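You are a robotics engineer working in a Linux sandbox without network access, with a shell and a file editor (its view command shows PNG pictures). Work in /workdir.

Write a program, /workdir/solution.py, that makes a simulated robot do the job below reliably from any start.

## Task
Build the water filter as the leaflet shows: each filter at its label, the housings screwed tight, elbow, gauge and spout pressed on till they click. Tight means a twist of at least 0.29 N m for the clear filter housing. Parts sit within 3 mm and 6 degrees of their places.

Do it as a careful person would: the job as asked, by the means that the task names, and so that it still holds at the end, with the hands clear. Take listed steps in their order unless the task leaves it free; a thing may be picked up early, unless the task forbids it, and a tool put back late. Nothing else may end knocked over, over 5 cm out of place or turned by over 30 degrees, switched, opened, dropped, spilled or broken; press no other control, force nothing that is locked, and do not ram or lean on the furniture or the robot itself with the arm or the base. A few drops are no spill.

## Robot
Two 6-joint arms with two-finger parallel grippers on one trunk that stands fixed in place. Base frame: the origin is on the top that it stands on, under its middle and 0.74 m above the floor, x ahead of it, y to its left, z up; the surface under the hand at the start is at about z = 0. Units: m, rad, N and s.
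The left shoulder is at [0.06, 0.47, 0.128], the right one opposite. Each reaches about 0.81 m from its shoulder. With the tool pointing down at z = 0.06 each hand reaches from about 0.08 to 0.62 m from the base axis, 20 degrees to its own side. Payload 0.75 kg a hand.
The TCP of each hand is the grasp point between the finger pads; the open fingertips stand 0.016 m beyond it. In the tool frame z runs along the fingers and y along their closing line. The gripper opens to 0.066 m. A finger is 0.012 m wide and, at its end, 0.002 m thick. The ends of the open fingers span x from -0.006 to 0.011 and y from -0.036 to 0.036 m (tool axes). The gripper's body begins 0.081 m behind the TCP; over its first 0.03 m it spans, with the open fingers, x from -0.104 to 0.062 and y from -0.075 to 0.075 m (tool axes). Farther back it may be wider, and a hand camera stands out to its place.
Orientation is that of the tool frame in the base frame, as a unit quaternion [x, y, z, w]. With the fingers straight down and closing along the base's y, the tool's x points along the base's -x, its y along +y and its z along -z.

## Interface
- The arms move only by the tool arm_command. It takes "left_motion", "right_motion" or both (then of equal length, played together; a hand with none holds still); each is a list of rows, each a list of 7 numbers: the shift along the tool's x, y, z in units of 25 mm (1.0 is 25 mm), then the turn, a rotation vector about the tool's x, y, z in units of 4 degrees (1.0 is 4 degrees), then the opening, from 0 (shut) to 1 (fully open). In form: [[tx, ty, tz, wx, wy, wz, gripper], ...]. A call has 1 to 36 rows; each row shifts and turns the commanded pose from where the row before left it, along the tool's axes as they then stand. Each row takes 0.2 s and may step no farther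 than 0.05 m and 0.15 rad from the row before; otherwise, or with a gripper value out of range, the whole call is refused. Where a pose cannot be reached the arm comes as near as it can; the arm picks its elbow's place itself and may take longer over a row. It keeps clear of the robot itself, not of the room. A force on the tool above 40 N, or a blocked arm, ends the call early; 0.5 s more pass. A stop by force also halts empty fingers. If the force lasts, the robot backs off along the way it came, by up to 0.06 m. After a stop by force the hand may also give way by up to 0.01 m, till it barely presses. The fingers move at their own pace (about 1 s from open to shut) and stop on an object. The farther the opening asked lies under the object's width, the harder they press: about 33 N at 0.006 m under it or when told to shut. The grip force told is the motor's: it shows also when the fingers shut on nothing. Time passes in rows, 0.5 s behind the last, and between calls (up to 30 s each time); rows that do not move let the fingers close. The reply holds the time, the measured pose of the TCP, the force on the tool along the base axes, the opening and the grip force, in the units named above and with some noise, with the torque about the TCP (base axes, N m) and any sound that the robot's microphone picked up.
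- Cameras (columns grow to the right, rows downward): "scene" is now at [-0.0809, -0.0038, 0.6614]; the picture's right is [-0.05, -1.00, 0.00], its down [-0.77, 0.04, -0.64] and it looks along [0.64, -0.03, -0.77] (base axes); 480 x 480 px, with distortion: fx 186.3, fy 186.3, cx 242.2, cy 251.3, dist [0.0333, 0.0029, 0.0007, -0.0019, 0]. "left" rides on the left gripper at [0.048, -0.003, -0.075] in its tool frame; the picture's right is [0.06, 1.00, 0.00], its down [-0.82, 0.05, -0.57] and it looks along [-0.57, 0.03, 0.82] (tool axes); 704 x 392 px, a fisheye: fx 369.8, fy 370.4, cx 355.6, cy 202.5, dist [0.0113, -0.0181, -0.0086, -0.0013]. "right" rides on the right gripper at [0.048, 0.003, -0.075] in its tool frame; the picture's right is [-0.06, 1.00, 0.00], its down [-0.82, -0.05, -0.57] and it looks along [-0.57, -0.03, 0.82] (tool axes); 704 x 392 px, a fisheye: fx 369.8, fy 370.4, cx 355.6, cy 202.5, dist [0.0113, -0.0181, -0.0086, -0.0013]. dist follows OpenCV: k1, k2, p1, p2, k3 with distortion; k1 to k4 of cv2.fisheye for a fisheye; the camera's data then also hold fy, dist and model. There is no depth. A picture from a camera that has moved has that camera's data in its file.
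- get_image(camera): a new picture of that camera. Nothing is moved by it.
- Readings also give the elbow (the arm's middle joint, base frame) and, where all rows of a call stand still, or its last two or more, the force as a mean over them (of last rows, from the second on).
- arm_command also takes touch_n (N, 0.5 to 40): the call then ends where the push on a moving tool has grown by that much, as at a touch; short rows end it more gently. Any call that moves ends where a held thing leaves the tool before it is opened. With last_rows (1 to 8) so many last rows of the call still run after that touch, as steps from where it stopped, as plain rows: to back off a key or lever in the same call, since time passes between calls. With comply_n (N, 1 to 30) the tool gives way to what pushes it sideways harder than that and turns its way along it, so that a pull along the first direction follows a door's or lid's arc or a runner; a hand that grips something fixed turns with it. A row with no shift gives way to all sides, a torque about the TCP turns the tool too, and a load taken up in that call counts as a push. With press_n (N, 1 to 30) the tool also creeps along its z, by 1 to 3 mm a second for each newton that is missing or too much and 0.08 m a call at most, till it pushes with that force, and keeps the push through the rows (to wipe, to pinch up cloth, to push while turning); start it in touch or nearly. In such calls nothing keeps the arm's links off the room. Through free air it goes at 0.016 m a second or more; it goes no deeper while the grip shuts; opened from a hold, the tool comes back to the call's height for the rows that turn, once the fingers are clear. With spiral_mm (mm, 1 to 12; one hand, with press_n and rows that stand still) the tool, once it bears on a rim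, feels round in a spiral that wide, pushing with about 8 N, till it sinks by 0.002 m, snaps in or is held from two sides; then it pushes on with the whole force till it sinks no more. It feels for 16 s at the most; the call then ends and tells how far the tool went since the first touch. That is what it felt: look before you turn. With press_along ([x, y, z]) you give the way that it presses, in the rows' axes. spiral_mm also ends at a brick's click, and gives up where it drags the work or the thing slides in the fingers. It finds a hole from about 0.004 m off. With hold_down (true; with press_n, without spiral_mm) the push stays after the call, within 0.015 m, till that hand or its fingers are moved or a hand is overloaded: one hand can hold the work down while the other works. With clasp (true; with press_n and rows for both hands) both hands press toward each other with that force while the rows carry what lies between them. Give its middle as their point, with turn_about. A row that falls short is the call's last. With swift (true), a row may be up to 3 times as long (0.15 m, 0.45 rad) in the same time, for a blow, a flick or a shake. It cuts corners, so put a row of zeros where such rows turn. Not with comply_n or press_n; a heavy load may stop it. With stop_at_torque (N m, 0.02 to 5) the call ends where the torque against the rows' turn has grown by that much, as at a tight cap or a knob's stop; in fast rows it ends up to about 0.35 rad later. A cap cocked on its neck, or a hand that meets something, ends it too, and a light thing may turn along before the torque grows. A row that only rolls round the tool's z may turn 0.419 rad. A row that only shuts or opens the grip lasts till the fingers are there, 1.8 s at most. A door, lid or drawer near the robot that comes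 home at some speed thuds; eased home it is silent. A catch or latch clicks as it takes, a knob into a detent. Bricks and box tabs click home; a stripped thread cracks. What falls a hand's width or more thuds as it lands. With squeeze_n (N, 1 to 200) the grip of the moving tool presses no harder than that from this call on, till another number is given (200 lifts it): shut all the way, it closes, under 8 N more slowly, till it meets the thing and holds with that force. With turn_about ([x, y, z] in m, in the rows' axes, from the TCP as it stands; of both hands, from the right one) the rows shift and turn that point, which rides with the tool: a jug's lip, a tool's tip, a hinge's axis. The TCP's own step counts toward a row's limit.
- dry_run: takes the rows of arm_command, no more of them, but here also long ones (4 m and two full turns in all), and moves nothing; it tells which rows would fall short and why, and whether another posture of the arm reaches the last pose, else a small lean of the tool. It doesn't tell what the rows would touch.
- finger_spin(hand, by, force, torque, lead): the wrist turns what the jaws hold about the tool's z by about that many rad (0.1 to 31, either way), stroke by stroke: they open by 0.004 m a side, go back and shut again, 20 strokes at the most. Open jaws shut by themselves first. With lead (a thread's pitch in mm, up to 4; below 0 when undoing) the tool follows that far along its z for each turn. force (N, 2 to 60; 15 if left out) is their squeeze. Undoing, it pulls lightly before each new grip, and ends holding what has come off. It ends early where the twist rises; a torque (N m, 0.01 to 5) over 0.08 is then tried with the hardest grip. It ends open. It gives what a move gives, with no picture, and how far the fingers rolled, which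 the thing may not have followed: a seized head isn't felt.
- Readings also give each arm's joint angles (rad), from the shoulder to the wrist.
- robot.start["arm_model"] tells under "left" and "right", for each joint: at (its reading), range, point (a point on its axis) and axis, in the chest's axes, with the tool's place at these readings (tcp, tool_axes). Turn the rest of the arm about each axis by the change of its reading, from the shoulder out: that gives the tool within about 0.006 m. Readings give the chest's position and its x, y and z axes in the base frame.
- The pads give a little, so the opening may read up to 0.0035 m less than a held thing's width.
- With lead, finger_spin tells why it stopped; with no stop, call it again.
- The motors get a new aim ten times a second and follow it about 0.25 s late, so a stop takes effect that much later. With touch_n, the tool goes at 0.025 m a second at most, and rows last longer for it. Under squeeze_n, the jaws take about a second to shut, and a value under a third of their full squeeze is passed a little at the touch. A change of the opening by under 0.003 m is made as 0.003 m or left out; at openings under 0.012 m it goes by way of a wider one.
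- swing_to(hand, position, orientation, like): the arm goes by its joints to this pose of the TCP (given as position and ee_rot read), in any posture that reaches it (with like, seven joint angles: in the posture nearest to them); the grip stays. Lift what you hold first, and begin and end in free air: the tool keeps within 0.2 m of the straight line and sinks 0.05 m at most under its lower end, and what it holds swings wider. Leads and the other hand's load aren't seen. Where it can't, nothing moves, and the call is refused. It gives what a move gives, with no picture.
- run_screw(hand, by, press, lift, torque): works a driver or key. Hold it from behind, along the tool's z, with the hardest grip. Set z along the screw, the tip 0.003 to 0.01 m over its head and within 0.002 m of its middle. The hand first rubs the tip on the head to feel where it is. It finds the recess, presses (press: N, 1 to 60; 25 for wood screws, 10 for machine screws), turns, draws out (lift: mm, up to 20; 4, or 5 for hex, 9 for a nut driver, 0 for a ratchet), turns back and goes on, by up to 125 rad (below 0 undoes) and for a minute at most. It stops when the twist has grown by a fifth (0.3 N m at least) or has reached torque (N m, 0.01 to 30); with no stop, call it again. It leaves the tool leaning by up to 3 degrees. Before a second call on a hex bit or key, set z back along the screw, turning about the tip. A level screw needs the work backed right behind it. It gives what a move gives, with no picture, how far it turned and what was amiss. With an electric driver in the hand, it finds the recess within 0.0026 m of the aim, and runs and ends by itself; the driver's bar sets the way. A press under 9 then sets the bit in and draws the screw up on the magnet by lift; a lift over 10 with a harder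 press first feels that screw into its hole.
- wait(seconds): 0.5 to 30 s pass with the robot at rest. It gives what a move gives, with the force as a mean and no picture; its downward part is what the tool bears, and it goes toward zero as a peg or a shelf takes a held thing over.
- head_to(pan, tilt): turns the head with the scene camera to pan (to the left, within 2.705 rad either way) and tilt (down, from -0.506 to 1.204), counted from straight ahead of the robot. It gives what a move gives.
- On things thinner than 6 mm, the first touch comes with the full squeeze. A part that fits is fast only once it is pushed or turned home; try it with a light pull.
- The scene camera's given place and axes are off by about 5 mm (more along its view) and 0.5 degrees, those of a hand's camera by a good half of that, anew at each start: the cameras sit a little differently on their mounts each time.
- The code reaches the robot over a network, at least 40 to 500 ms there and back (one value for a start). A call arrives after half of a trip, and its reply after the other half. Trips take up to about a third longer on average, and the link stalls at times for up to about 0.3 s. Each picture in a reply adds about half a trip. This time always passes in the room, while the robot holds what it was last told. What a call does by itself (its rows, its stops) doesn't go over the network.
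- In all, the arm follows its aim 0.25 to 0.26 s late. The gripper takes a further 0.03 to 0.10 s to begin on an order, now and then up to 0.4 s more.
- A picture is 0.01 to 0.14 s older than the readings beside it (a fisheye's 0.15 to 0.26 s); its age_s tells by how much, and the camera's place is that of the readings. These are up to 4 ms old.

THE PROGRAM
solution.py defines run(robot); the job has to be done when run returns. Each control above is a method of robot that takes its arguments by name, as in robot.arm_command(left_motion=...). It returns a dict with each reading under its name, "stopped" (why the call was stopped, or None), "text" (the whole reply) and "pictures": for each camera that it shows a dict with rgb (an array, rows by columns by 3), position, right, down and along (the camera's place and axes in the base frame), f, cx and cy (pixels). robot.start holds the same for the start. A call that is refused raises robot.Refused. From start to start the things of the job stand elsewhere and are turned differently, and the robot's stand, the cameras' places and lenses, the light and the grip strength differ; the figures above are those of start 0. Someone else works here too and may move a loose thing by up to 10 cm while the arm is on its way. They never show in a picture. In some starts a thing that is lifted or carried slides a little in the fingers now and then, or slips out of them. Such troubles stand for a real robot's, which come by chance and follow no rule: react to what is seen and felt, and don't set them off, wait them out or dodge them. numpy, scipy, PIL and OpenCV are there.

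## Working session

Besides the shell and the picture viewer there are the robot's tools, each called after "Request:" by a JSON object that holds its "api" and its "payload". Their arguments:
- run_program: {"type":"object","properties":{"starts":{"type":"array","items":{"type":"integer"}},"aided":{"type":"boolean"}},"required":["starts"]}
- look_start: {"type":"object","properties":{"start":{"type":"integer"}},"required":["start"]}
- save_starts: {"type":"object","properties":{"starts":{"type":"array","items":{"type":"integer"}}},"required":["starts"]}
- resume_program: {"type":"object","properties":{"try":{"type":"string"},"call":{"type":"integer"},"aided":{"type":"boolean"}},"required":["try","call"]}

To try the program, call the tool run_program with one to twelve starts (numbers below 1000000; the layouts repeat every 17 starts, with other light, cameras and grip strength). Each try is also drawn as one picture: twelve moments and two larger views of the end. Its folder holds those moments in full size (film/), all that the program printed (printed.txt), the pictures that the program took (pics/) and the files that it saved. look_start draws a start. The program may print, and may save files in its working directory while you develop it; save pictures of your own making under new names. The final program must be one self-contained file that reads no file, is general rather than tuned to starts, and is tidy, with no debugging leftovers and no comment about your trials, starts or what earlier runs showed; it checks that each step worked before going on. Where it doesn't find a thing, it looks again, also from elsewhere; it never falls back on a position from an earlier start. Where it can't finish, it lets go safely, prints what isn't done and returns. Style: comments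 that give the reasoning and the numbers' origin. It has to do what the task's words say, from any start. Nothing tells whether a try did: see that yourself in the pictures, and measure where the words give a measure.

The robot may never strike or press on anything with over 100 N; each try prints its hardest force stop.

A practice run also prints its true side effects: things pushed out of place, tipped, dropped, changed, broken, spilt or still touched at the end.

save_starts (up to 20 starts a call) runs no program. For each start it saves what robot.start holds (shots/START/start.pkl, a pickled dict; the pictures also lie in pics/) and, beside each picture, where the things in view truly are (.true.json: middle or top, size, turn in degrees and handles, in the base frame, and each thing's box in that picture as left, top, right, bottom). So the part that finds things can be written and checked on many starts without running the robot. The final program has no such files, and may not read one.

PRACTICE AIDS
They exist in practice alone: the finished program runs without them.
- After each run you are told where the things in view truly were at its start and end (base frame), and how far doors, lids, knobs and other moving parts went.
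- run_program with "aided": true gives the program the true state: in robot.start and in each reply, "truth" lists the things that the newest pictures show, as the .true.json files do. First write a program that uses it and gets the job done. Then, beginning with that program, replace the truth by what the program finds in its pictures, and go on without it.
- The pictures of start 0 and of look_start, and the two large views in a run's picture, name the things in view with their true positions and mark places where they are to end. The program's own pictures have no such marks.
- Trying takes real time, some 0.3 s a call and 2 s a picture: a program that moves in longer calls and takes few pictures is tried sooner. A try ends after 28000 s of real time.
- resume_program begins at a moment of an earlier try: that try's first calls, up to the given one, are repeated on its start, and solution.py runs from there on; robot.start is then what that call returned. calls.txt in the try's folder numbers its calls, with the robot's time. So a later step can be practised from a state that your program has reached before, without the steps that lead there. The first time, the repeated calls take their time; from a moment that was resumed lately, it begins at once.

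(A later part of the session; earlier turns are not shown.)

```bash
cd /workdir; sed -n 1,62p src/50_lookout.py; cat src/30_arm.py
```

```text
# ------------------------------------------------------------------ finding things

# How large an arm's errors are likely to be (see Arm), from the robot's description.
LIKELY_ERRORS = np.array([20, 15, 15, 50, 40, 15, 8, 8, 3, 7, 7, 7, 4, 4, 4, 6, 6, 3]) / 1000
# Views of the base that between them move every joint: the point looked at along the base (m),
# span (m), elevation, azimuth from the shoulder's direction, and the camera's roll (degrees).
CALIBRATION_VIEWS = [(0, 0.30, 68, 0, 0), (0, 0.19, 78, 0, 120), (0.05, 0.18, 32, 50, 0),
                     (0, 0.18, 20, 0, 0), (-0.05, 0.18, 32, -50, 0), (0, 0.17, 78, 0, -120)]
# The base's sockets look alike: one may be taken for its neighbour, and the row for its reverse.
MIX_UPS = (shift(np.array([[0], [-0.09], [0.09]])) @ turn("z", [0, np.pi])).reshape(-1, 4, 4)
LEFT_OVER = spread(3, 2, 0.4, 0.6)                     # of the arms' errors, after the calibration


def span_of(half, step):
    return np.linspace(-half, half, 2 * int(round(half / step)) + 1)


def by_colour(colours):
    """The indices of the white, the black and the orange one among three colours."""
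    logs = np.log(colours)
    orange = np.argmax(logs[:, 0] - logs[:, 2])
    black, white = [k for k in np.argsort(logs.sum(1)) if k != orange]
    return white, black, orange


class Lookout(Room):
    """Finds the things, and keeps track of them."""

    def __init__(self, robot):
        super().__init__(robot)
        self.base, self.leaflet = Thing("base", BASE), Thing("leaflet", LEAFLET)
        self.trays = [Thing("left tray", LEFT_TRAY), Thing("right tray", RIGHT_TRAY)]
        self.rings, self.filters, self.housings = (
            [Thing(name, kind) for _ in SOCKETS]
            for name, kind in (("ring", RING), ("filter", FILTER), ("housing", HOUSING)))
        self.fittings = [Thing("elbow", ELBOW), Thing("gauge", GAUGE), Thing("spout", SPOUT)]
        self.things = [self.base, self.leaflet, *self.trays, *self.rings, *self.filters,
                       *self.housings, *self.fittings]
        self.mounted = set()                           # what has been put on the base
        self.astray = set()                            # what isn't where it was last seen
        self.labels = None                             # their colours

    def look(self, arm):
        picture = self.link.call("get_image", camera=arm.side)["pictures"][arm.side]
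        tool = arm.tool_at(arm.unchain(camera_pose(picture) @ inverse(arm.mount)))
        view = View(picture, tool @ arm.eye(),
                    [apply(tool, finger(side, arm.reading("finger_gap"))) for side in (1, -1)])
        view.screens = self.other(arm).solids()
        return view

    def best_fit(self, thing, guesses, loose, views, reaches, expected=()):
        """Fit from each guess, leave the thing at the best result and give that Fit. If poses are
        expected (the likeliest first), a result needs the more evidence the farther it is from them."""
        best = -np.inf
        for guess in guesses:
            thing.pose = guess
            prior = nearest(expected, guess, loose)
            result = fit([(thing, prior, loose)], views, self.things, reaches)
            merit = result.evidence - 4 * np.log1p(norm(difference(thing.pose, prior) / loose) ** 2 / 6)
            merit -= 2 * any(prior is pose for pose in expected[1:])
            if merit > best:
                best, chosen = merit, (result, thing.pose)
# ------------------------------------------------------------------ arms

ROW_UNITS = np.repeat([25 * MM, 4 * DEG], 3)
HAND_SKIN = np.vstack([skin(HAND[:2], 14 * MM), skin(HAND[2:], 24 * MM)])


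class Trouble(Exception):
    """Something didn't go as planned; the step is tried again from how things then stand."""


class Link:
    """The robot, with its latest readings and whether a fitting has clicked (and not popped off)."""

    def __init__(self, robot):
        self.robot = robot
        self.state = dict(robot.start)
        self.clicked = False

    def call(self, name, **arguments):
        try:
            reply = getattr(self.robot, name)(**arguments)
        except self.robot.Refused as refusal:
            raise Trouble(f"a call was refused: {refusal}") from refusal
        self.state.update(reply)
        for line in reply["text"].splitlines():
            for sound in re.findall("snap|click|pop", line) if line.startswith("heard") else ():
                self.clicked = sound != "pop"
        return reply


def camera_pose(picture):
    pose = shift(*picture["position"])
    axes = np.array([picture["right"], picture["down"], picture["along"]]).T
    pose[:3, :3] = Rotation.from_matrix(axes).as_matrix()
    return pose


def rows_for(step):
    """A step of the tool as one row, or as several where one may not go that far."""
    vector = np.round(to_vector(step), 7)
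    if norm(vector[:3]) < 0.049 and norm(vector[3:]) < (0.148 if vector[:5].any() else 0.415):
        return [vector / ROW_UNITS]
    half = from_vector(vector / 2)
    return rows_for(half) + rows_for(inverse(half) @ step)


class Arm:
    """One arm: its kinematics, their calibration, the room it takes and its basic moves.

    Joints: waist, shoulder, elbow, forearm roll, wrist pitch, wrist roll, the rolls counted
    as on the right arm. Poses given to and by an Arm are true ones, not the motors' readings.
    errors: 6 joint offsets, the shoulder's shift and turn, the camera's shift and turn.
    """

    STIFFNESS = np.array([65, 215, 410, 52, 75, 9.0])  # N m / rad, measured against a fixed grip

    def __init__(self, link, side):
        self.link, self.side = link, side
        model = link.state["arm_model"][side]
        real = [0, 1, 3, 4, 5, 6]                      # the third joint listed cannot move
        points = np.array(model["point"]) + link.state["chest position"]
        way = model["axis"][0][2]
        self.real, self.sign = real, np.array([way, 1, 1, way, 1, way])
        self.ends = np.array(model["range"])[real] + [0.02, -0.02]
        self.shoulder = points[1]
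        self.upper = norm(points[3] - points[1])
        self.fore = norm(points[5] - points[3])
        self.hand = norm(np.array(model["tcp"]) - model["point"][5])
        waist = way * model["at"][0]
        out = (points[3] - points[1]) @ [np.cos(waist), np.sin(waist), 0]
        self.crook = np.arctan2(out, points[3, 2] - points[1, 2]) - model["at"][1]
        # Plans keep short of the joints' ends, of a straight elbow and of where the wrist flips.
        self.limits = self.ends + [0.08, -0.08]
        self.limits[2:5] = [self.crook + 0.34, 2.6], [-2.4, 2.4], [0.3, 2.1]
        tool = self.chain(np.array(model["at"])[real] * self.sign)[-1]
        self.mount = inverse(tool) @ camera_pose(link.state["pictures"][side])
        self.errors = np.zeros(18)
        self.gap = OPEN                                # as commanded
        self.slack = np.zeros(6)                       # command less reading less sag
        self.held, self.hold, self.grip = None, None, None   # what, its pose in the tool, how
        self.goal, self.shunned = self.q, []           # postures: the latest, and troublesome ones

    # ---- kinematics

    def chain(self, q):
        """Poses of elbow, wrist and tool as the motors would read them."""
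        q = np.moveaxis(q, -1, 0)
        elbow = (shift(*self.shoulder) @ turn("z", q[0]) @ turn("y", q[1] + self.crook)
                 @ shift(z=self.upper))
        wrist = elbow @ turn("y", q[2] - self.crook) @ shift(z=self.fore)
        tool = wrist @ turn("z", q[3]) @ turn("y", q[4]) @ turn("z", q[5]) @ shift(z=self.hand)
        return elbow, wrist, tool

    def unchain(self, tool, least_bend=0.0):
        """Inverse of chain, elbow up. A pose out of reach is drawn in at the same height."""
        x, y, z = np.moveaxis(tool[..., :3, 3] - self.hand * tool[..., :3, 2] - self.shoulder, -1, 0)
        squares, product = self.upper ** 2 + self.fore ** 2, 2 * self.upper * self.fore
        bend = np.arccos(np.clip((x * x + y * y + z * z - squares) / product, -1, np.cos(least_bend)))
        span = np.sqrt(squares + product * np.cos(bend))
        waist = np.arctan2(y, x)
        lean = (np.arccos(np.minimum(z / span, 1))
                - np.arctan2(self.fore * np.sin(bend), self.upper + self.fore * np.cos(bend)))
        rest = turn("y", -lean - bend) @ turn("z", -waist) @ tool
        return np.stack([waist, lean - self.crook, bend + self.crook,
                         np.arctan2(rest[..., 1, 2], rest[..., 0, 2]),
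                         np.arccos(np.clip(rest[..., 2, 2], -1, 1)),
                         np.arctan2(rest[..., 2, 1], -rest[..., 2, 0])], -1)

    def root(self):
        return shift(*self.shoulder) @ from_vector(self.errors[6:12]) @ shift(*-self.shoulder)

    def tool_at(self, q):
        return self.root() @ self.chain(q + self.errors[:6])[-1]

    def eye(self):
        """The camera's pose in the tool's frame."""
        return shift(*self.errors[12:15]) @ self.mount @ from_vector(np.r_[0, 0, 0, self.errors[15:]])

    def joints_near(self, tool):
        """Joint readings that put the tool as near to that pose as it comes."""
        return np.clip(self.unchain(inverse(self.root()) @ tool, 0.18) - self.errors[:6], *self.ends.T)

    def joints_for(self, tool):
        """Joint readings that put the tool there; NaN where no plan should count on it."""
        q = self.joints_near(tool)
        allowed = ((q > self.limits[:, 0]) & (q < self.limits[:, 1])).all(-1, keepdims=True)
        return np.where(allowed, q, np.nan)

    # ---- readings

    def reading(self, name):
        return np.array(self.link.state[f"{self.side}_{name}"])

    @property
    def q(self):
        """Joint angles; the position reading has finer steps than the angles, so it is used."""
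        tool = self.chain(self.reading("joint angles")[self.real] * self.sign)[-1]
        tool[:3, 3] = self.reading("position")
        return self.unchain(tool)

    @property
    def tool(self):
        return self.tool_at(self.q)

    def support(self):
        """How hard something bears the hand up. The shoulder's torque tells it to 3 N; the
        force reading as a whole has more of the joints' friction in it."""
        lever = self.reading("position") - self.shoulder
        torque = np.cross(lever, self.reading("wrist_force")) + self.reading("moment")
        return torque @ np.cross(lever, UP) / norm(lever[:2]) ** 2

    # ---- the room it takes

    def bones(self, q):
        """Shoulder, elbow and wrist points."""
        elbow, wrist, _ = (self.root() @ pose for pose in self.chain(q + self.errors[:6]))
        return self.shoulder + 0 * elbow[..., :3, 3], elbow[..., :3, 3], wrist[..., :3, 3]

    def solids(self, q=None):
        q = self.q if q is None else q
        tool, (shoulder, elbow, wrist) = self.tool_at(q), np.array(self.bones(q)) / MM
        half = self.reading("finger_gap") / 2 / MM
        fingers = [box(x, side * (half + np.array(y)), z) for side in (1, -1) for x, y, z in
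                   (((-10, 14), (0, 9), (-10, 14)), ((-25, 27), (3, 23), (-74, -10)))]
        return ([(tool @ pose, size) for pose, size in HAND + fingers]
                + [rod(shoulder, elbow, 50), rod(elbow, wrist, 40)])

    def burdened(self, q=None):
        """Its solids, and those of what it holds."""
        q = self.q if q is None else q
        load = self.held.kind.solids if self.held else []
        return self.solids(q) + [(self.tool_at(q) @ self.hold @ pose, size) for pose, size in load]

    def sees(self, point):
        """Whether a point is well within its camera's picture, and near enough to measure."""
        x, y, z = apply(inverse(self.tool @ self.eye()), [point])[0]
        return np.hypot(x, y) < 0.6 * z and z < 0.4

    def clearance(self, q, solids, gap=None, load=True):
        """Least distance from arm, hand and load to the solids, for each joint vector."""
        gap = self.reading("finger_gap") if gap is None else gap
        points = np.vstack([finger(1, gap), finger(-1, gap), HAND_SKIN])
        allowance = 0.6 * np.maximum(points[:, 2], 0)  # fingertips are meant to come close
        if load and self.held:
            points = np.vstack([points, apply(self.hold, self.held.kind.skin)])
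            allowance = np.pad(allowance, (0, len(points) - len(allowance)))
        shoulder, elbow, wrist = self.bones(q)
        links = np.concatenate([np.linspace((shoulder + elbow) / 2, elbow, 4, axis=-2),
                                np.linspace(elbow, wrist, 10, axis=-2)], -2)
        return np.minimum((distance(apply(self.tool_at(q), points), solids, 0.04) + allowance).min(-1),
                          distance(links, solids, 0.08).min(-1) - 0.04)

    # ---- moves

    def sag(self, q):
        """Command less reading in the middle of the dead band: gravity bends the servos."""
        sag = np.zeros(np.shape(q))
        sag[..., 1] = -0.036 * norm(self.chain(q)[1][..., :2, 3] - self.shoulder[:2])
        sag[..., 2] = -0.007
        return sag

    def dead_band(self):
        """How far a joint's command must lead before friction lets it move (rad): a little
        under what small steps to and fro show, so as never to overshoot."""
        return np.array([0.002, -0.72 * self.sag(self.q)[1], 0.005, 0.0023, 0.0026, 0.0024])

    def give(self, q, point):
        """How far the command must lead for each newton that the arm pushes down at a point."""
        moved = self.tool_at(q + 1e-5 * np.eye(6)) @ inverse(self.tool_at(q))
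        return (point[2] - apply(moved, [point])[:, 0, 2]) / 1e-5 / self.STIFFNESS

    def bearing_down(self, q, point, force):
        """The command with which the arm at q pushes straight down, against its own friction."""
        return q + [0, 0.01, 0.002, 0, 0, 0] + force * self.give(q, point)

    def send(self, rows, **options):
        rows = [[*map(float, row), self.gap / OPEN] for row in rows]
        for first in range(0, len(rows), 36):
            stopped = self.link.call("arm_command", **{self.side + "_motion": rows[first:first + 36]},
                                     **options)["stopped"]
            if self.held:
                self.held.pose = self.tool @ self.hold
            if stopped:
                self.slack = np.zeros(6)
                if "spiral_mm" not in options or "left the tool" in stopped:
                    raise Trouble(f"the {self.side} arm {stopped}")

    def play(self, aims, rest=0, **options):
        """One row for each joint vector in aims, then rows at rest."""
        aims = np.vstack([self.q + self.slack, aims])
        if np.isnan(aims).any():
            raise Trouble(f"out of the {self.side} arm's reach")
        poses = self.chain(aims + self.sag(aims))[-1]
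        rows = [row for step in inverse(poses[:-1]) @ poses[1:] for row in rows_for(step)]
        self.send(rows + [np.zeros(6)] * rest, **options)
        self.slack = aims[-1] - self.q

    def follow(self, path, rest=0):
        """Run through joint vectors in free air, leading each joint by its dead band. What
        the joints fall short beyond that, the next move makes up."""
        band, slack, aims = self.dead_band(), self.slack, []
        steps = np.diff(np.vstack([self.q, path]), axis=0)
        for q, step in zip(path, steps):
            slack = np.clip(slack + band * step / 0.001, -band, band)
            aims.append(q + slack)
        self.play(aims, rest)
        self.slack = np.where(np.abs(steps[-1]) > 0.01, slack, np.clip(self.slack, -band, band))

    def line(self, tool, step=15 * MM, rest=0):
        """Straight move of the tool, so far a row; it is drawn in where the reach ends."""
        start = self.tool
        way = to_vector(inverse(start) @ tool)
        count = int(max(norm(way[:3]) / step, norm(way[3:]) / 0.1)) + 1
        poses = np.array([blend(start, tool, (k + 1) / count) for k in range(count)])
        self.follow(self.joints_near(poses), rest)

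    def creep(self, tool, point=PAD, across=1 * MM, height=1.5 * MM, step=np.inf, firm=7):
        """Correct until a point of the tool's frame is where that pose puts it, sinking by at
        most step at a time, or until something bears the hand up with firm newtons.
        Gives how far above its goal the point has stayed."""
        goal = apply(tool, [point])[0]
        for left in range(12, -1, -1):
            miss = apply(self.tool, [point])[0] - goal
            LOG("    creep", miss / MM, "sup %.1f" % self.support(), "bend %.2f" % (self.q[2] - self.crook), self.slack[1:3] * 1000)  #DEV
            if self.support() > firm:
                self.ease()
                break
            # Each correction lands about 0.5 mm off, so the later ones are judged more mildly.
            mild = 1 + max(7 - left, 0) / 7
            if not left or (abs(miss[2]) < mild * height and norm(miss[:2]) < mild * across):
                break
            aside = miss[:2] * (norm(miss[:2]) < across)
            self.line(shift(*aside, max(miss[2] - step, 0)) @ tool, 4 * MM)
        return miss[2]

    def ease(self):
        """Take back, bit by bit, the part of the command that only presses."""
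        for _ in range(4):
            if self.support() > 4:
                self.play([self.q + self.slack - 0.6 * self.support() * self.give(self.q, self.tool[:3, 3])])
                LOG("    ease", self.tool[:3, 3] / MM, "sup %.1f" % self.support())  #DEV

    def feel_for_hole(self):
        """Rub what rests on an edge round in a spiral, till it sinks."""
        before = self.tool  #DEV
        self.send(np.zeros((3, 6)), spiral_mm=3, press_n=5, press_along=(-self.tool[2, :3]).tolist())
        LOG("    spiral", (self.tool - before)[:3, 3] / MM, self.reading("wrist_force"), "sup %.1f" % self.support())  #DEV
        self.slack = self.bearing_down(self.q, self.tool[:3, 3], self.support() / 2) - self.q
        self.ease()

    def arc(self, centre, angle):
        """Joint vectors that turn the tool about an upright axis, starting where it is."""
        tool = self.tool
        rolling = tool[2, 2] < -np.cos(4 * DEG) and norm(tool[:2, 3] - centre[:2]) < 3 * MM
        angles = np.linspace(0, angle, int(abs(angle) / (0.25 if rolling else 0.125)) + 2)
        if rolling:
            return np.clip(self.q - np.outer(angles, np.eye(6)[5]), *self.ends.T)
        return self.joints_near(shift(*centre) @ turn("z", angles) @ shift(*-centre) @ tool)

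    def twist(self):
        """The torque against a clockwise turn: the lesser of what is read about the vertical and
        of what the wrist's roll, the joint with the least friction, makes of it."""
        moment, axis = self.reading("moment"), self.chain(self.q)[-1][:3, 2]
        return min(moment[2], moment @ axis / axis[2])

    def jaws(self, gap, **options):
        self.gap = gap
        self.play([self.q + self.slack], **options)
        return float(self.reading("finger_gap"))
```

```bash
cd /workdir; cat src/20_shapes.py src/40_room.py
```

```text
# ------------------------------------------------------------------ shapes
# Sizes are given in mm; they were measured in close pictures of the parts and of the gripper.
# Each thing has its origin in the middle of its foot and z along its axis.

# How the inside of an edge differs from its outside, as weights on log(red, green, blue).
# Such ratios don't change with exposure or colour cast.
BLUE, RED, ANY = np.array([-1.0, 0, 1]), np.array([1.0, -1, 0]), np.zeros(3)
LIGHT, DARK = np.ones(3) / 3, -np.ones(3) / 3


def edge(points, along, outward, fan, contrast, radius=0.0):
    """Samples of an edge, one a row. It is an outline where the line of sight grazes its
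    rounding (radius) at a normal that lies within fan degrees of outward."""
    rows = np.zeros((len(points), 14))
    rows[:, 0:3], rows[:, 3:6], rows[:, 6:9] = np.array(points) * MM, along, outward
    rows[:, 9], rows[:, 10], rows[:, 11:] = radius * MM, np.cos(fan * DEG), contrast
    return rows


def rim(radius, z, face, contrast, count=24, rounding=0.0):
    """A top (face 1), bottom (-1) or painted (0) circle; a radius below 0 makes it a hole's."""
    angle = (np.arange(count) + 0.5) * 2 * np.pi / count
    radial = np.c_[np.cos(angle), np.sin(angle), 0 * angle]
    return edge(radial * (radius - rounding) + [0, 0, z - face * rounding], np.cross(UP, radial),
                unit(radial + face * UP), 45 if face else 90, contrast, rounding)


def tube(points, radius, contrast):
    along = unit(np.gradient(np.array(points, float), axis=0))
    return np.vstack([edge(points, side * along, 0, 180, contrast, radius) for side in (1, -1)])


def wall(radius, low, high, contrast, count=4):
    return tube(np.linspace([0, 0, low], [0, 0, high], count), radius, contrast)


def border(corners, face, contrast, step, rounding=0.0):
    """The sides of a polygon whose corners run anticlockwise as seen from above."""
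    sides = []
    for start, end in zip(np.array(corners, float), np.roll(corners, -1, 0)):
        outward = unit(np.cross(end - start, UP))
        points = np.linspace(start, end, int(norm(end - start) / step) + 2)[1:-1]
        sides.append(edge(points - rounding * (outward + face * UP), unit(end - start),
                          unit(outward + face * UP), 45 if face else 90, contrast, rounding))
    return np.vstack(sides)


def oblong(x, y, half_x, half_y, z):
    return [(x + i * half_x, y + j * half_y, z) for i, j in ((-1, -1), (1, -1), (1, 1), (-1, 1))]


def put(pose, rows):
    rows = rows.copy()
    rows[:, :9] = (rows[:, :9].reshape(-1, 3) @ pose[:3, :3].T).reshape(-1, 9)
    rows[:, :3] += pose[:3, 3]
    return rows


def box(x, y, z, pose=np.eye(4)):
    """A solid is a pose and (half sizes, radius of its upright corners)."""
    spans = np.array([x, y, z]) * MM
    return pose @ shift(*spans.mean(1)), np.r_[np.ptp(spans, axis=1) / 2, 0]


def rod(start, end, radius):
    start, end = np.array(start) * MM, np.array(end) * MM
    x, y, z = unit(end - start)
    pose = shift(*(start + end) / 2) @ turn("z", np.arctan2(y, x)) @ turn("y", np.arccos(z))
    return pose, np.array([radius * MM, radius * MM, norm(end - start) / 2, radius * MM])


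def post(radius, low, high, x=0.0, y=0.0):
    return rod((x, y, low), (x, y, high), radius)


def distance(points, solids, within=0.06):
    """Signed distance from each point to the nearest solid, cut off at within."""
    flat = np.ascontiguousarray(points.reshape(-1, 3).T)
    nearest = np.full(flat.shape[1], within)
    if solids and len(nearest):
        poses, sizes = (np.array(column) for column in zip(*solids))
        extent = (np.abs(poses[:, :3, :3]) @ sizes[:, :3, None])[..., 0] + within
        close = (poses[:, :3, 3] + extent > flat.min(1)) & (poses[:, :3, 3] - extent < flat.max(1))
        for pose, size in zip(inverse(poses[close.all(1)]), sizes[close.all(1)]):
            over = np.abs(pose[:3, :3] @ flat + pose[:3, 3:]) - size[:3, None]
            near = np.flatnonzero(over.max(0) < within)
            x, y, z = over[:, near]
            side = corner_distance(x + size[3], y + size[3]) - size[3]
            nearest[near] = np.minimum(nearest[near], corner_distance(side, z))
    return nearest.reshape(points.shape[:-1])


def corner_distance(a, b):
    return np.hypot(np.maximum(a, 0), np.maximum(b, 0)) + np.minimum(np.maximum(a, b), 0)


def skin(solids, step=12 * MM):
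    """Points on the surfaces of solids."""
    points = []
    for pose, size in solids:
        grid = lattice(*[np.linspace(-1, 1, int(2 * half / step) + 2) for half in size[:3]])
        grid = grid[np.abs(grid).max(1) == 1]
        if size[3]:
            grid[:, :2] *= (np.abs(grid[:, :2]).max(1) / (norm(grid[:, :2]) + 1e-9))[:, None]
        points.append(apply(pose, grid * size[:3]))
    return np.vstack(points)


OPEN = 0.066
TIP = 14.5 * MM                                        # where the fingers end, found by touch
PAD = np.array([2.5, 0, 11]) * MM                      # the middle of the pads' ends
TILTS = np.array([0, 15, 30, 45, 60])                  # a hand that leans back reaches farther
AZIMUTH_STEP = 15 * DEG
AROUND = turn("z", np.arange(24) * AZIMUTH_STEP)


def pinch(point, azimuth, tilt, sideways=0, pad=PAD):
    """The tool's pose with its pads at a point (mm), leaning back and sideways (degrees)."""
    return (shift(*np.multiply(point, MM)) @ turn("z", azimuth * DEG) @ turn("x", sideways * DEG)
            @ turn("y", np.pi - tilt * DEG) @ shift(*-np.array(pad)))


# deep: how far the pads' ends reach past the point; floor: the lowest a fingertip may come.
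Pinch = collections.namedtuple("Pinch", "point width azimuth sideways cost deep floor",
                               defaults=(0, 0, 0, 0, -1.5))


class Kind:
    """What a sort of thing looks like, what room it takes, and how it may be gripped.

    core: the edges that are the same however it is turned; rest: the others.
    opaque: the solids that hide things, if not all. lean: how far it may lean in its tray.
    pinches: each makes a grip with each tilt, and holds from these sides (indices of AROUND).
    play: how much wider than the thing the fingers come and go.
    """

    def __init__(self, core, rest, solids, pinches=(), tilts=TILTS, sides=range(24), play=20,
                 opaque=None, lean=0.5):
        self.edges = np.vstack(core + rest)
        self.core = self.edges[:sum(map(len, core))]
        self.round, self.lean = not rest, lean
        self.solids = solids
        self.opaque = solids if opaque is None else opaque
        self.height = self.edges[:, 2].max()
        if pinches:
            grips = list(itertools.product(pinches, tilts))
            self.skin, self.sides = skin(solids), np.array(sides)
            self.grips = np.array([pinch(p.point, p.azimuth, tilt, p.sideways) @ shift(z=p.deep * MM)
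                                   for p, tilt in grips])
            lowest = apply(self.grips, [[11 * MM, 0, TIP]])[:, 0, 2]
            self.grips[:, 2, 3] += np.maximum([p.floor * MM for p, _ in grips] - lowest, 0)
            self.widths = np.array([p.width * MM for p, _ in grips])
            self.gaps = np.minimum(self.widths + play * MM, OPEN)
            self.tilted = np.array([(tilt - tilts[0]) / 20 for _, tilt in grips])
            self.awkward = self.tilted + [p.cost for p, _ in grips]


PLATE, SOCKET, PIN, NIPPLE = 34, 52, 68, 48            # heights on the base, from the table
SOCKETS = [(-90, 0), (0, 0), (90, 0)]                  # its origin is under the middle socket
LABELS = [(-121, -49), (-31, -49), (59, -49)]          # the coloured squares
NIPPLES = [(-170, 18), (-170, -32), (170, 0)]          # IN, GAUGE, OUT


def stud(x, y, radius, top, count):
    return put(shift(x * MM, y * MM), np.vstack([
        rim(radius, top, 1, BLUE, count, 1.5), rim(radius, PLATE, -1, BLUE, count),
        wall(radius, PLATE + 6, top - 3, BLUE, 3)]))


BASE = Kind(
    [stud(0, 0, 23.2, SOCKET, 32)],
    [stud(x, y, 23.2, SOCKET, 32) for x, y in SOCKETS[::2]]
    + [stud(x, y, 5, NIPPLE, 10) for x, y in NIPPLES]
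    + [border(oblong(x, y, 7.3, 7.3, PLATE), 0, DARK, 3.5) for x, y in LABELS]
    + [border(oblong(0, -12, 200, 55, z), face, BLUE, 9, 4) for z, face in ((PLATE, 1), (7.3, -1))],
    [box((-200, 200), (-67, 43), (0, PLATE))]
    + [post(radius, PLATE, top, x, y) for x, y in SOCKETS for radius, top in ((23, SOCKET), (6, PIN))]
    + [post(5, PLATE, NIPPLE, x, y) for x, y in NIPPLES])

CORD = AROUND[::2, :3, 0] * 26.25 + [0, 0, 2]
RING = Kind(
    [rim(radius, z, face, DARK, 24, 1.9) for radius in (29, -23.7) for z, face in ((4, 1), (0, -1))],
    [], [post(28.5, 0, 4)], [Pinch((0, y, 2), 4.5, floor=-2.2) for y in (-26.25, 26.25)], play=11,
    opaque=[rod(a, b, 4) for a, b in zip(CORD, np.roll(CORD, 1, 0))])

FILTER = Kind(
    [rim(19.3, 100, 1, LIGHT, 32, 2), rim(7, 98, 0, DARK, 16), wall(19, 8, 92, ANY, 10),
     rim(19.2, 0, -1, ANY, 24, 2), rim(19.2, 4, -1, ANY, 16), rim(19.2, 96, -1, ANY, 16)],
    [], [post(19, 0, 100)], [Pinch((0, 0, 68), 37, deep=5), Pinch((0, 0, 82), 37, cost=2)])

COLLAR = np.vstack([rim(28.7, 19, 1, BLUE, 32), wall(28.7, 3, 16, BLUE)])
HOUSING = Kind(
    [COLLAR, rim(28.7, 0, -1, BLUE, 40), wall(27.2, 35, 112, ANY, 8), rim(27.2, 122, 1, ANY, 24, 6)],
    [], [post(28.5, 0, 19), post(27, 19, 122)],
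    [Pinch((-2.5, 0, 88), 54, deep=5), Pinch((-2.5, 0, 100), 54, cost=2)], opaque=[post(28.5, 0, 19)])

ELBOW_ARM = shift(z=27.7 * MM) @ turn("y", -np.pi / 2)
ELBOW = Kind(
    [rim(6.1, 36, 1, LIGHT, 12), rim(8.3, 33.5, 1, LIGHT, 20), wall(8.3, 22, 31, LIGHT, 3),
     rim(11.1, 19.2, 1, LIGHT, 16, 1), wall(11.1, 3, 15, ANY, 3), rim(11.1, 0, -1, ANY, 12)],
    [put(ELBOW_ARM, np.vstack([wall(7, 11, 22, LIGHT, 6), rim(5.5, 27.5, 1, BLUE, 20),
                               rim(-5.5, 23.5, 0, BLUE, 20)]))],
    [post(11, 0, 19), post(8.3, 19, 33.5), rod((0, 0, 27.7), (-23, 0, 27.7), 7),
     rod((0, 0, 27.7), (-27, 0, 27.7), 5.5), post(6, 33, 36)],
    [Pinch((0, 0, 26), 16.5, azimuth, floor=21.5) for azimuth in (0, 180)]        # by its head
    + [Pinch((-9.25, 0, 28), 35.5, azimuth, cost=0.5, floor=21.5) for azimuth in (90, 270)]
    + [Pinch((-15, 0, 27), 14, 0, sideways, 1) for sideways in (-20, 20)],        # by its arm
    sides=[0])

DIAL = [turn("z", (225 - 27 * k) * DEG) for k in range(11)]        # the needle rests on the first
GAUGE = Kind(
    [rim(18.2, 35.8, 0, LIGHT, 28), rim(1.9, 36, 0, DARK, 8), rim(20, 23, -1, ANY, 20),
     wall(11, 3, 18, ANY), rim(11, 0, -1, ANY, 12)],
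    [put(DIAL[0], border(oblong(9, 0, 6, 0.5, 36), 0, RED, 1.6))]
    + [put(tick, border(oblong(15.5, 0, 1.5, 0.4, 35.5), 0, DARK, 2)) for tick in DIAL[1:]],
    [post(11, 0, 23), post(20, 23, 36)], [Pinch((0, 0, 27), 38.5, deep=7), Pinch((0, 0, 29), 38.5, cost=2)])

NECK = [(0, -35 + 35 * np.cos(a), 151.5 + 35 * np.sin(a)) for a in np.linspace(0, np.pi, 29)]
NECK += [(0, -70, z) for z in (147, 144, 141, 138)]
STEM = [post(11, 0, 40), post(8, 40, 43), post(4, 43, 151.5)]
SPOUT = Kind(
    [wall(11, 3, 36, ANY, 8), rim(11, 0, -1, ANY, 16), rim(11, 20, -1, ANY, 16), rim(11, 40, 0, ANY, 16),
     rim(8, 43, 0, ANY, 16), wall(4.3, 48, 146, ANY, 20)],
    [tube(NECK, 4.3, ANY), put(shift(y=-70 * MM), rim(4.3, 136, -1, ANY, 6))],
    STEM + [rod(a, b, 4) for a, b in zip(NECK[::4], NECK[4::4])],
    [Pinch((0, 0, z), 8, cost=cost, deep=6) for z, cost in ((58, 0), (95, 1.5), (132, 2.5))],
    tilts=(55, 65, 75), sides=range(-13, 2), lean=3)   # from the side, but not the neck's


def tray(half_x, half_y, height, rails=()):
    walls = [box((-half_x, half_x), (y - 2, y + 2), (0, height)) for y in (2 - half_y, half_y - 2)]
    walls += [box((x - 2, x + 2), (-half_y, half_y), (0, height)) for x in (2 - half_x, half_x - 2)]
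    walls += [box((x - 3, x + 3), (-81, -15), (0, RAILS)) for x in rails]
    return Kind([], [border(oblong(0, 0, half_x, half_y, height / 2), 0, BLUE, 20)], walls)


FLOOR, RAILS = 4, 12                                   # what parts rest on in a tray
LEFT_TRAY, RIGHT_TRAY = tray(140, 110, 13, (-100, -80, -10, 10, 80, 100)), tray(140, 100, 20)

# The leaflet leans back on an easel; its origin is under the middle of the easel.
LEAFLET = Kind(
    [], [border([(-96, -210, 2), (30, -210, 265), (30, 210, 265), (-96, 210, 2)], 0, LIGHT, 25)],
    [box((0, 150), (-215, 215), (0, 297), shift(-0.102) @ turn("y", 25.5 * DEG))])

# The gripper in the tool's frame: rail, camera, side box with its bracket, motor, wrist.
HAND = [box((-20, 21), (-76, 76), (-100, -74)), box((21, 64), (-12, 12), (-93, -72)),
        box((-112, -62), (-24, 24), (-141, -95)), box((-62, -40), (-14, 14), (-135, -110)),
        box((-40, 15), (-25, 25), (-140, -86)), post(42, -232, -140)]
# Sections of a finger: z, then its span in x, and in y counted from its pad outward.
FINGER = np.array([[14.5, -3, 8, 0, 2.5], [-10, -14, 17, 2, 13], [-42, -27, 29, 5, 25],
                   [-74, -21, 21, 5, 25]]) * MM


def finger(side, gap):
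    """Points on the left (side 1) or right (-1) finger."""
    heights = np.array([14.5, 8, 0, -10, -21, -32, -42, -53, -64, -74]) * MM
    points = []
    for z in heights:
        x0, x1, y0, y1 = [np.interp(-z, -FINGER[:, 0], column) for column in FINGER.T[1:]]
        across = np.linspace(x0, x1, int((x1 - x0) / (14 * MM)) + 2)
        points.append(lattice(across, side * (gap / 2 + np.array([y0, y1])), [z]))
    return np.vstack(points)


class Thing:
    def __init__(self, name, kind, pose=None):
        self.name, self.kind, self.pose = name, kind, pose
        self.stood = None                              # where it was picked up
        self.home = None                               # where it comes to rest on the base: spot, height

    @property
    def place(self):
        return self.pose[:3, 3]

    def solids(self, opaque=False):
        solids = self.kind.opaque if opaque else self.kind.solids
        return [] if self.pose is None else [(self.pose @ pose, size) for pose, size in solids]


# ------------------------------------------------------------------ ways through the room
# Choices are made by cost: about 1 for a mild drawback, infinite for the impossible.

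# The table, the wall behind it, and the scene camera's pole with its foot.
FURNITURE = [box((-200, 750), (-900, 900), (-100, 0)), box((745, 900), (-900, 900), (0, 900)),
             post(62, 0, 35), post(38, 0, 700)]
TALLEST = 200                                          # mm: the spout in its tray
CEILING, RUNG = 0.43, 0.012                            # how high a hand may climb, and in what steps
SWERVES = shift(*np.vstack([np.zeros(3)] + [AROUND[::3, :3, 0] * way * MM for way in (8, 16)]).T)
# Bulges of a way across, in waist, shoulder and elbow: they lead round the pole and the other arm.
DETOURS = sorted(lattice((0, -0.25, 0.25, -0.5, 0.5), (0, -0.3), (0, 0.4), [0], [0], [0]), key=norm)
SLIDE = 24 * MM                                        # how far a load may slide down in the fingers
AIM = 22 * DEG                                         # from the tool's z, just over the fingertips


class Room:
    """What is known to stand where, and how the arms get about between it."""

    def __init__(self, robot):
        self.link = Link(robot)
        self.arms = [Arm(self.link, side) for side in ("left", "right")]
        self.things = []
        self.unseen = [box((185, 750), (-600, 600), (0, TALLEST))]    # taken as full till looked at

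    def other(self, arm):
        return self.arms[arm is self.arms[0]]

    def holder(self, thing):
        return next((arm for arm in self.arms if arm.held is thing), None)

    def solids(self, *without):
        held = [arm.held for arm in self.arms]
        return FURNITURE + self.unseen + [
            solid for thing in self.things if thing not in (*without, *held) for solid in thing.solids()]

    def effort(self, arm, q):
        """The cost of postures: a long way there, a twisted or straight wrist, a straight elbow,
        or having given trouble before."""
        cost = (0.2 * np.abs(q - arm.q).max(-1) + 0.4 * np.abs(q[..., 3])
                + 3 * np.maximum(0.6 - q[..., 4], 0) + 8 * np.maximum(0.6 + arm.crook - q[..., 2], 0)
                + sum(2 * (np.abs(q - bad).max(-1) < 0.4) for bad in arm.shunned))
        unfolded = norm((arm.bones(q)[2] - arm.shoulder)[..., :2]) > 0.15
        return np.where(unfolded, cost, np.inf)

    def crowd(self, cost, arm, postures, solids, gap=None, least=4 * MM, ample=15 * MM):
        """Add to each cost what the tightest of its postures costs."""
        room = np.where(np.isfinite(cost), ample, 0)
        for q in postures:
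            room[np.isnan(q[..., 0])] = 0
            left = room > least
            if left.any():
                room[left] = np.minimum(room[left], arm.clearance(q[left], solids, gap, load=False))
        return np.where(room > least, cost + 3 * ((ample - room) / (ample - least)) ** 2, np.inf)

    @staticmethod
    def climb(arm, q, solids, gap):
        """Postures from q upward as far as is free, and the room at each. Where something is
        overhead, or the end of the reach draws the hand toward something, it swerves."""
        path, room, tool = [q], [arm.clearance(q, solids, gap)], arm.tool_at(q)
        enough = min(room[0], 12 * MM) - 0.5 * MM
        for height in np.arange(tool[2, 3] + RUNG, CEILING, RUNG):
            tool[:3, 3] = *arm.tool_at(path[-1])[:2, 3], height
            choices = np.clip(arm.joints_near(SWERVES @ tool), path[-1] - 0.2, path[-1] + 0.2)
            free = arm.clearance(choices[:1], solids, gap)
            if free[0] < enough:
                free = np.minimum(arm.clearance(choices, solids, gap), enough + 3 * MM)
            if free.max() < min(3 * MM, room[0] - MM):     # going up or down is that exact
                break
            path.append(choices[free.argmax()])
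            room.append(free.max())
        return np.array(path), np.array(room)

    def route(self, arm, goal):
        """Rows of joint angles: up, across as low as is clear, and down; or None."""
        solids, gap = self.solids() + self.other(arm).burdened(), None if arm.held else OPEN
        (up, up_room), (down, down_room) = (self.climb(arm, q, solids, gap) for q in (arm.q, goal))
        heights = [arm.tool_at(leg)[:, 2, 3] for leg in (up, down)]
        levels = [*np.arange(min(heights[0][0], heights[1][0]), CEILING, 3 * RUNG), CEILING]
        for detour, slide in itertools.product(DETOURS, (SLIDE, 0) if arm.held else (0,)):
            for level in levels[::-4][::-1] if detour.any() else levels:
                i, j = (np.abs(leg - level).argmin() for leg in heights)
                count = int((np.abs(up[i] - down[j]) + 2 * np.abs(detour)) @ [40, 30, 25, 12, 12, 6]) + 2
                across = np.linspace(up[i], down[j], count)
                across = np.clip(across + np.outer(np.sin(np.linspace(0, np.pi, count)), detour), *arm.ends.T)
                room = arm.clearance(across, solids, gap)
                if slide:
                    load = apply(shift(z=-slide) @ arm.tool_at(across) @ arm.hold, arm.held.kind.skin)
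                    room = np.minimum(room, distance(load, solids).min(1) + 12 * MM)
                # 15 mm are wanted, and nearer the ends what can be gained from the room there.
                gain = (2 * np.arange(count) - 1) * MM
                if (room >= np.minimum(np.minimum(room[0] + gain, room[-1] + gain[::-1]), 15 * MM)).all():
                    if detour.any() or (arm.held and not slide): LOG("  detour", detour, slide)  #DEV
                    return self.pace(arm, np.vstack([up[:i], across, down[:j][::-1]]),
                                     np.r_[up_room[:i], room, down_room[:j][::-1]])
        LOG("  no route", arm.side, room.min() / MM, len(up), len(down), "from", arm.q, "to", goal, "ends", up_room[0] / MM, down_room[0] / MM)  #DEV
        return None

    @staticmethod
    def pace(arm, path, room):
        """Cut a path into rows: within a row's limits, and the shorter the less room there is."""
        tools = arm.tool_at(path)
        steps = np.array([to_vector(step) for step in inverse(tools[:-1]) @ tools[1:]])
        speed = np.clip(np.minimum(room[:-1], room[1:]) / 0.03, 0.35, 1)
        rows = np.max([norm(steps[:, :3]) / 0.038 / speed, norm(steps[:, 3:]) / 0.125,
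                       np.abs(np.diff(path, axis=0)).max(1) / 0.16], 0)
        rows = np.r_[0, np.cumsum(rows + 1e-9)]
        ticks = np.linspace(0, rows[-1], int(rows[-1]) + 2)[1:]
        return np.transpose([np.interp(ticks, rows, joint) for joint in path.T])

    def go(self, arm, goal, rest=2):
        """Move to a posture; the rest at the end outlasts the age of the next picture."""
        path, arm.goal = self.route(arm, goal), goal
        if path is None:
            self.park(self.other(arm))
            path = self.route(arm, goal)
        self.travel(arm, path, rest)

    @staticmethod
    def travel(arm, path, rest):
        if path is None:
            raise Trouble(f"no clear way for the {arm.side} arm")
        arm.follow(path, rest)
        if norm((arm.tool - arm.tool_at(path[-1]))[:3, 3]) > 0.02:
            raise Trouble(f"the {arm.side} arm fell short")

    def park(self, arm):
        """Straight ahead of its shoulder and over everything, out of the scene camera's way."""
        goal = arm.joints_near(pinch((300, arm.shoulder[1] / MM, 280), 0, 0))
        if np.abs(goal - arm.q).max() > 0.1:
            self.travel(arm, self.route(arm, goal), 0)

    def make_room(self, arm, postures):
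        if arm.clearance(np.array(postures), self.other(arm).burdened(), OPEN).min() < 20 * MM:
            self.park(self.other(arm))

    def face(self, arm, marks, span, elevation, azimuth=None, roll=0, subject=None, coming=()):
        """Point a hand's camera at some marks, from as near to the given span and direction
        (degrees) as can be, clear of the solids that are coming. Gives whether it could."""
        choices = lattice(range(0, 360, 20), (20, 32, 44, 56, 68, 78), (1, 1.25, 1.6))
        around, down, farther = choices.T
        eyes = (shift(*np.mean(marks, 0)) @ turn("z", around * DEG) @ turn("y", (90 + down) * DEG)
                @ shift(z=-span * farther))
        q = arm.joints_for(eyes @ turn("z", roll * DEG) @ turn("y", AIM) @ shift(*-arm.eye()[:3, 3]))
        cost = self.effort(arm, q) + 5 * (farther - 1) + np.abs(down - elevation) / 15
        if azimuth is not None:
            cost += np.abs(wrap((around - azimuth) * DEG)) / (25 * DEG)
        cost = self.crowd(cost, arm, [q], self.solids(), OPEN, 16 * MM, 30 * MM)
        others = self.other(arm).burdened() + list(coming)
        cost = self.crowd(cost, arm, [q], others, OPEN, 25 * MM, 39 * MM)
        left = np.argsort(cost)[:80]
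        screens = [solid for thing in self.things if thing is not subject for solid in thing.solids()]
        sight = in_sight(np.array(marks), eyes[left, None, :3, 3], screens + others).mean(1)
        cost[left] += 10 * (1 - sight)
        for best in sorted(left, key=cost.item)[:6]:
            path = self.route(arm, q[best]) if np.isfinite(cost[best]) else None
            if path is not None:
                LOG("  face", arm.side, choices[best], "cost %.1f" % cost[best])  #DEV
                arm.gap, arm.goal = OPEN, q[best]
                self.travel(arm, path, 2)
                return True
        LOG("  face", arm.side, "NONE")  #DEV
        return False
```

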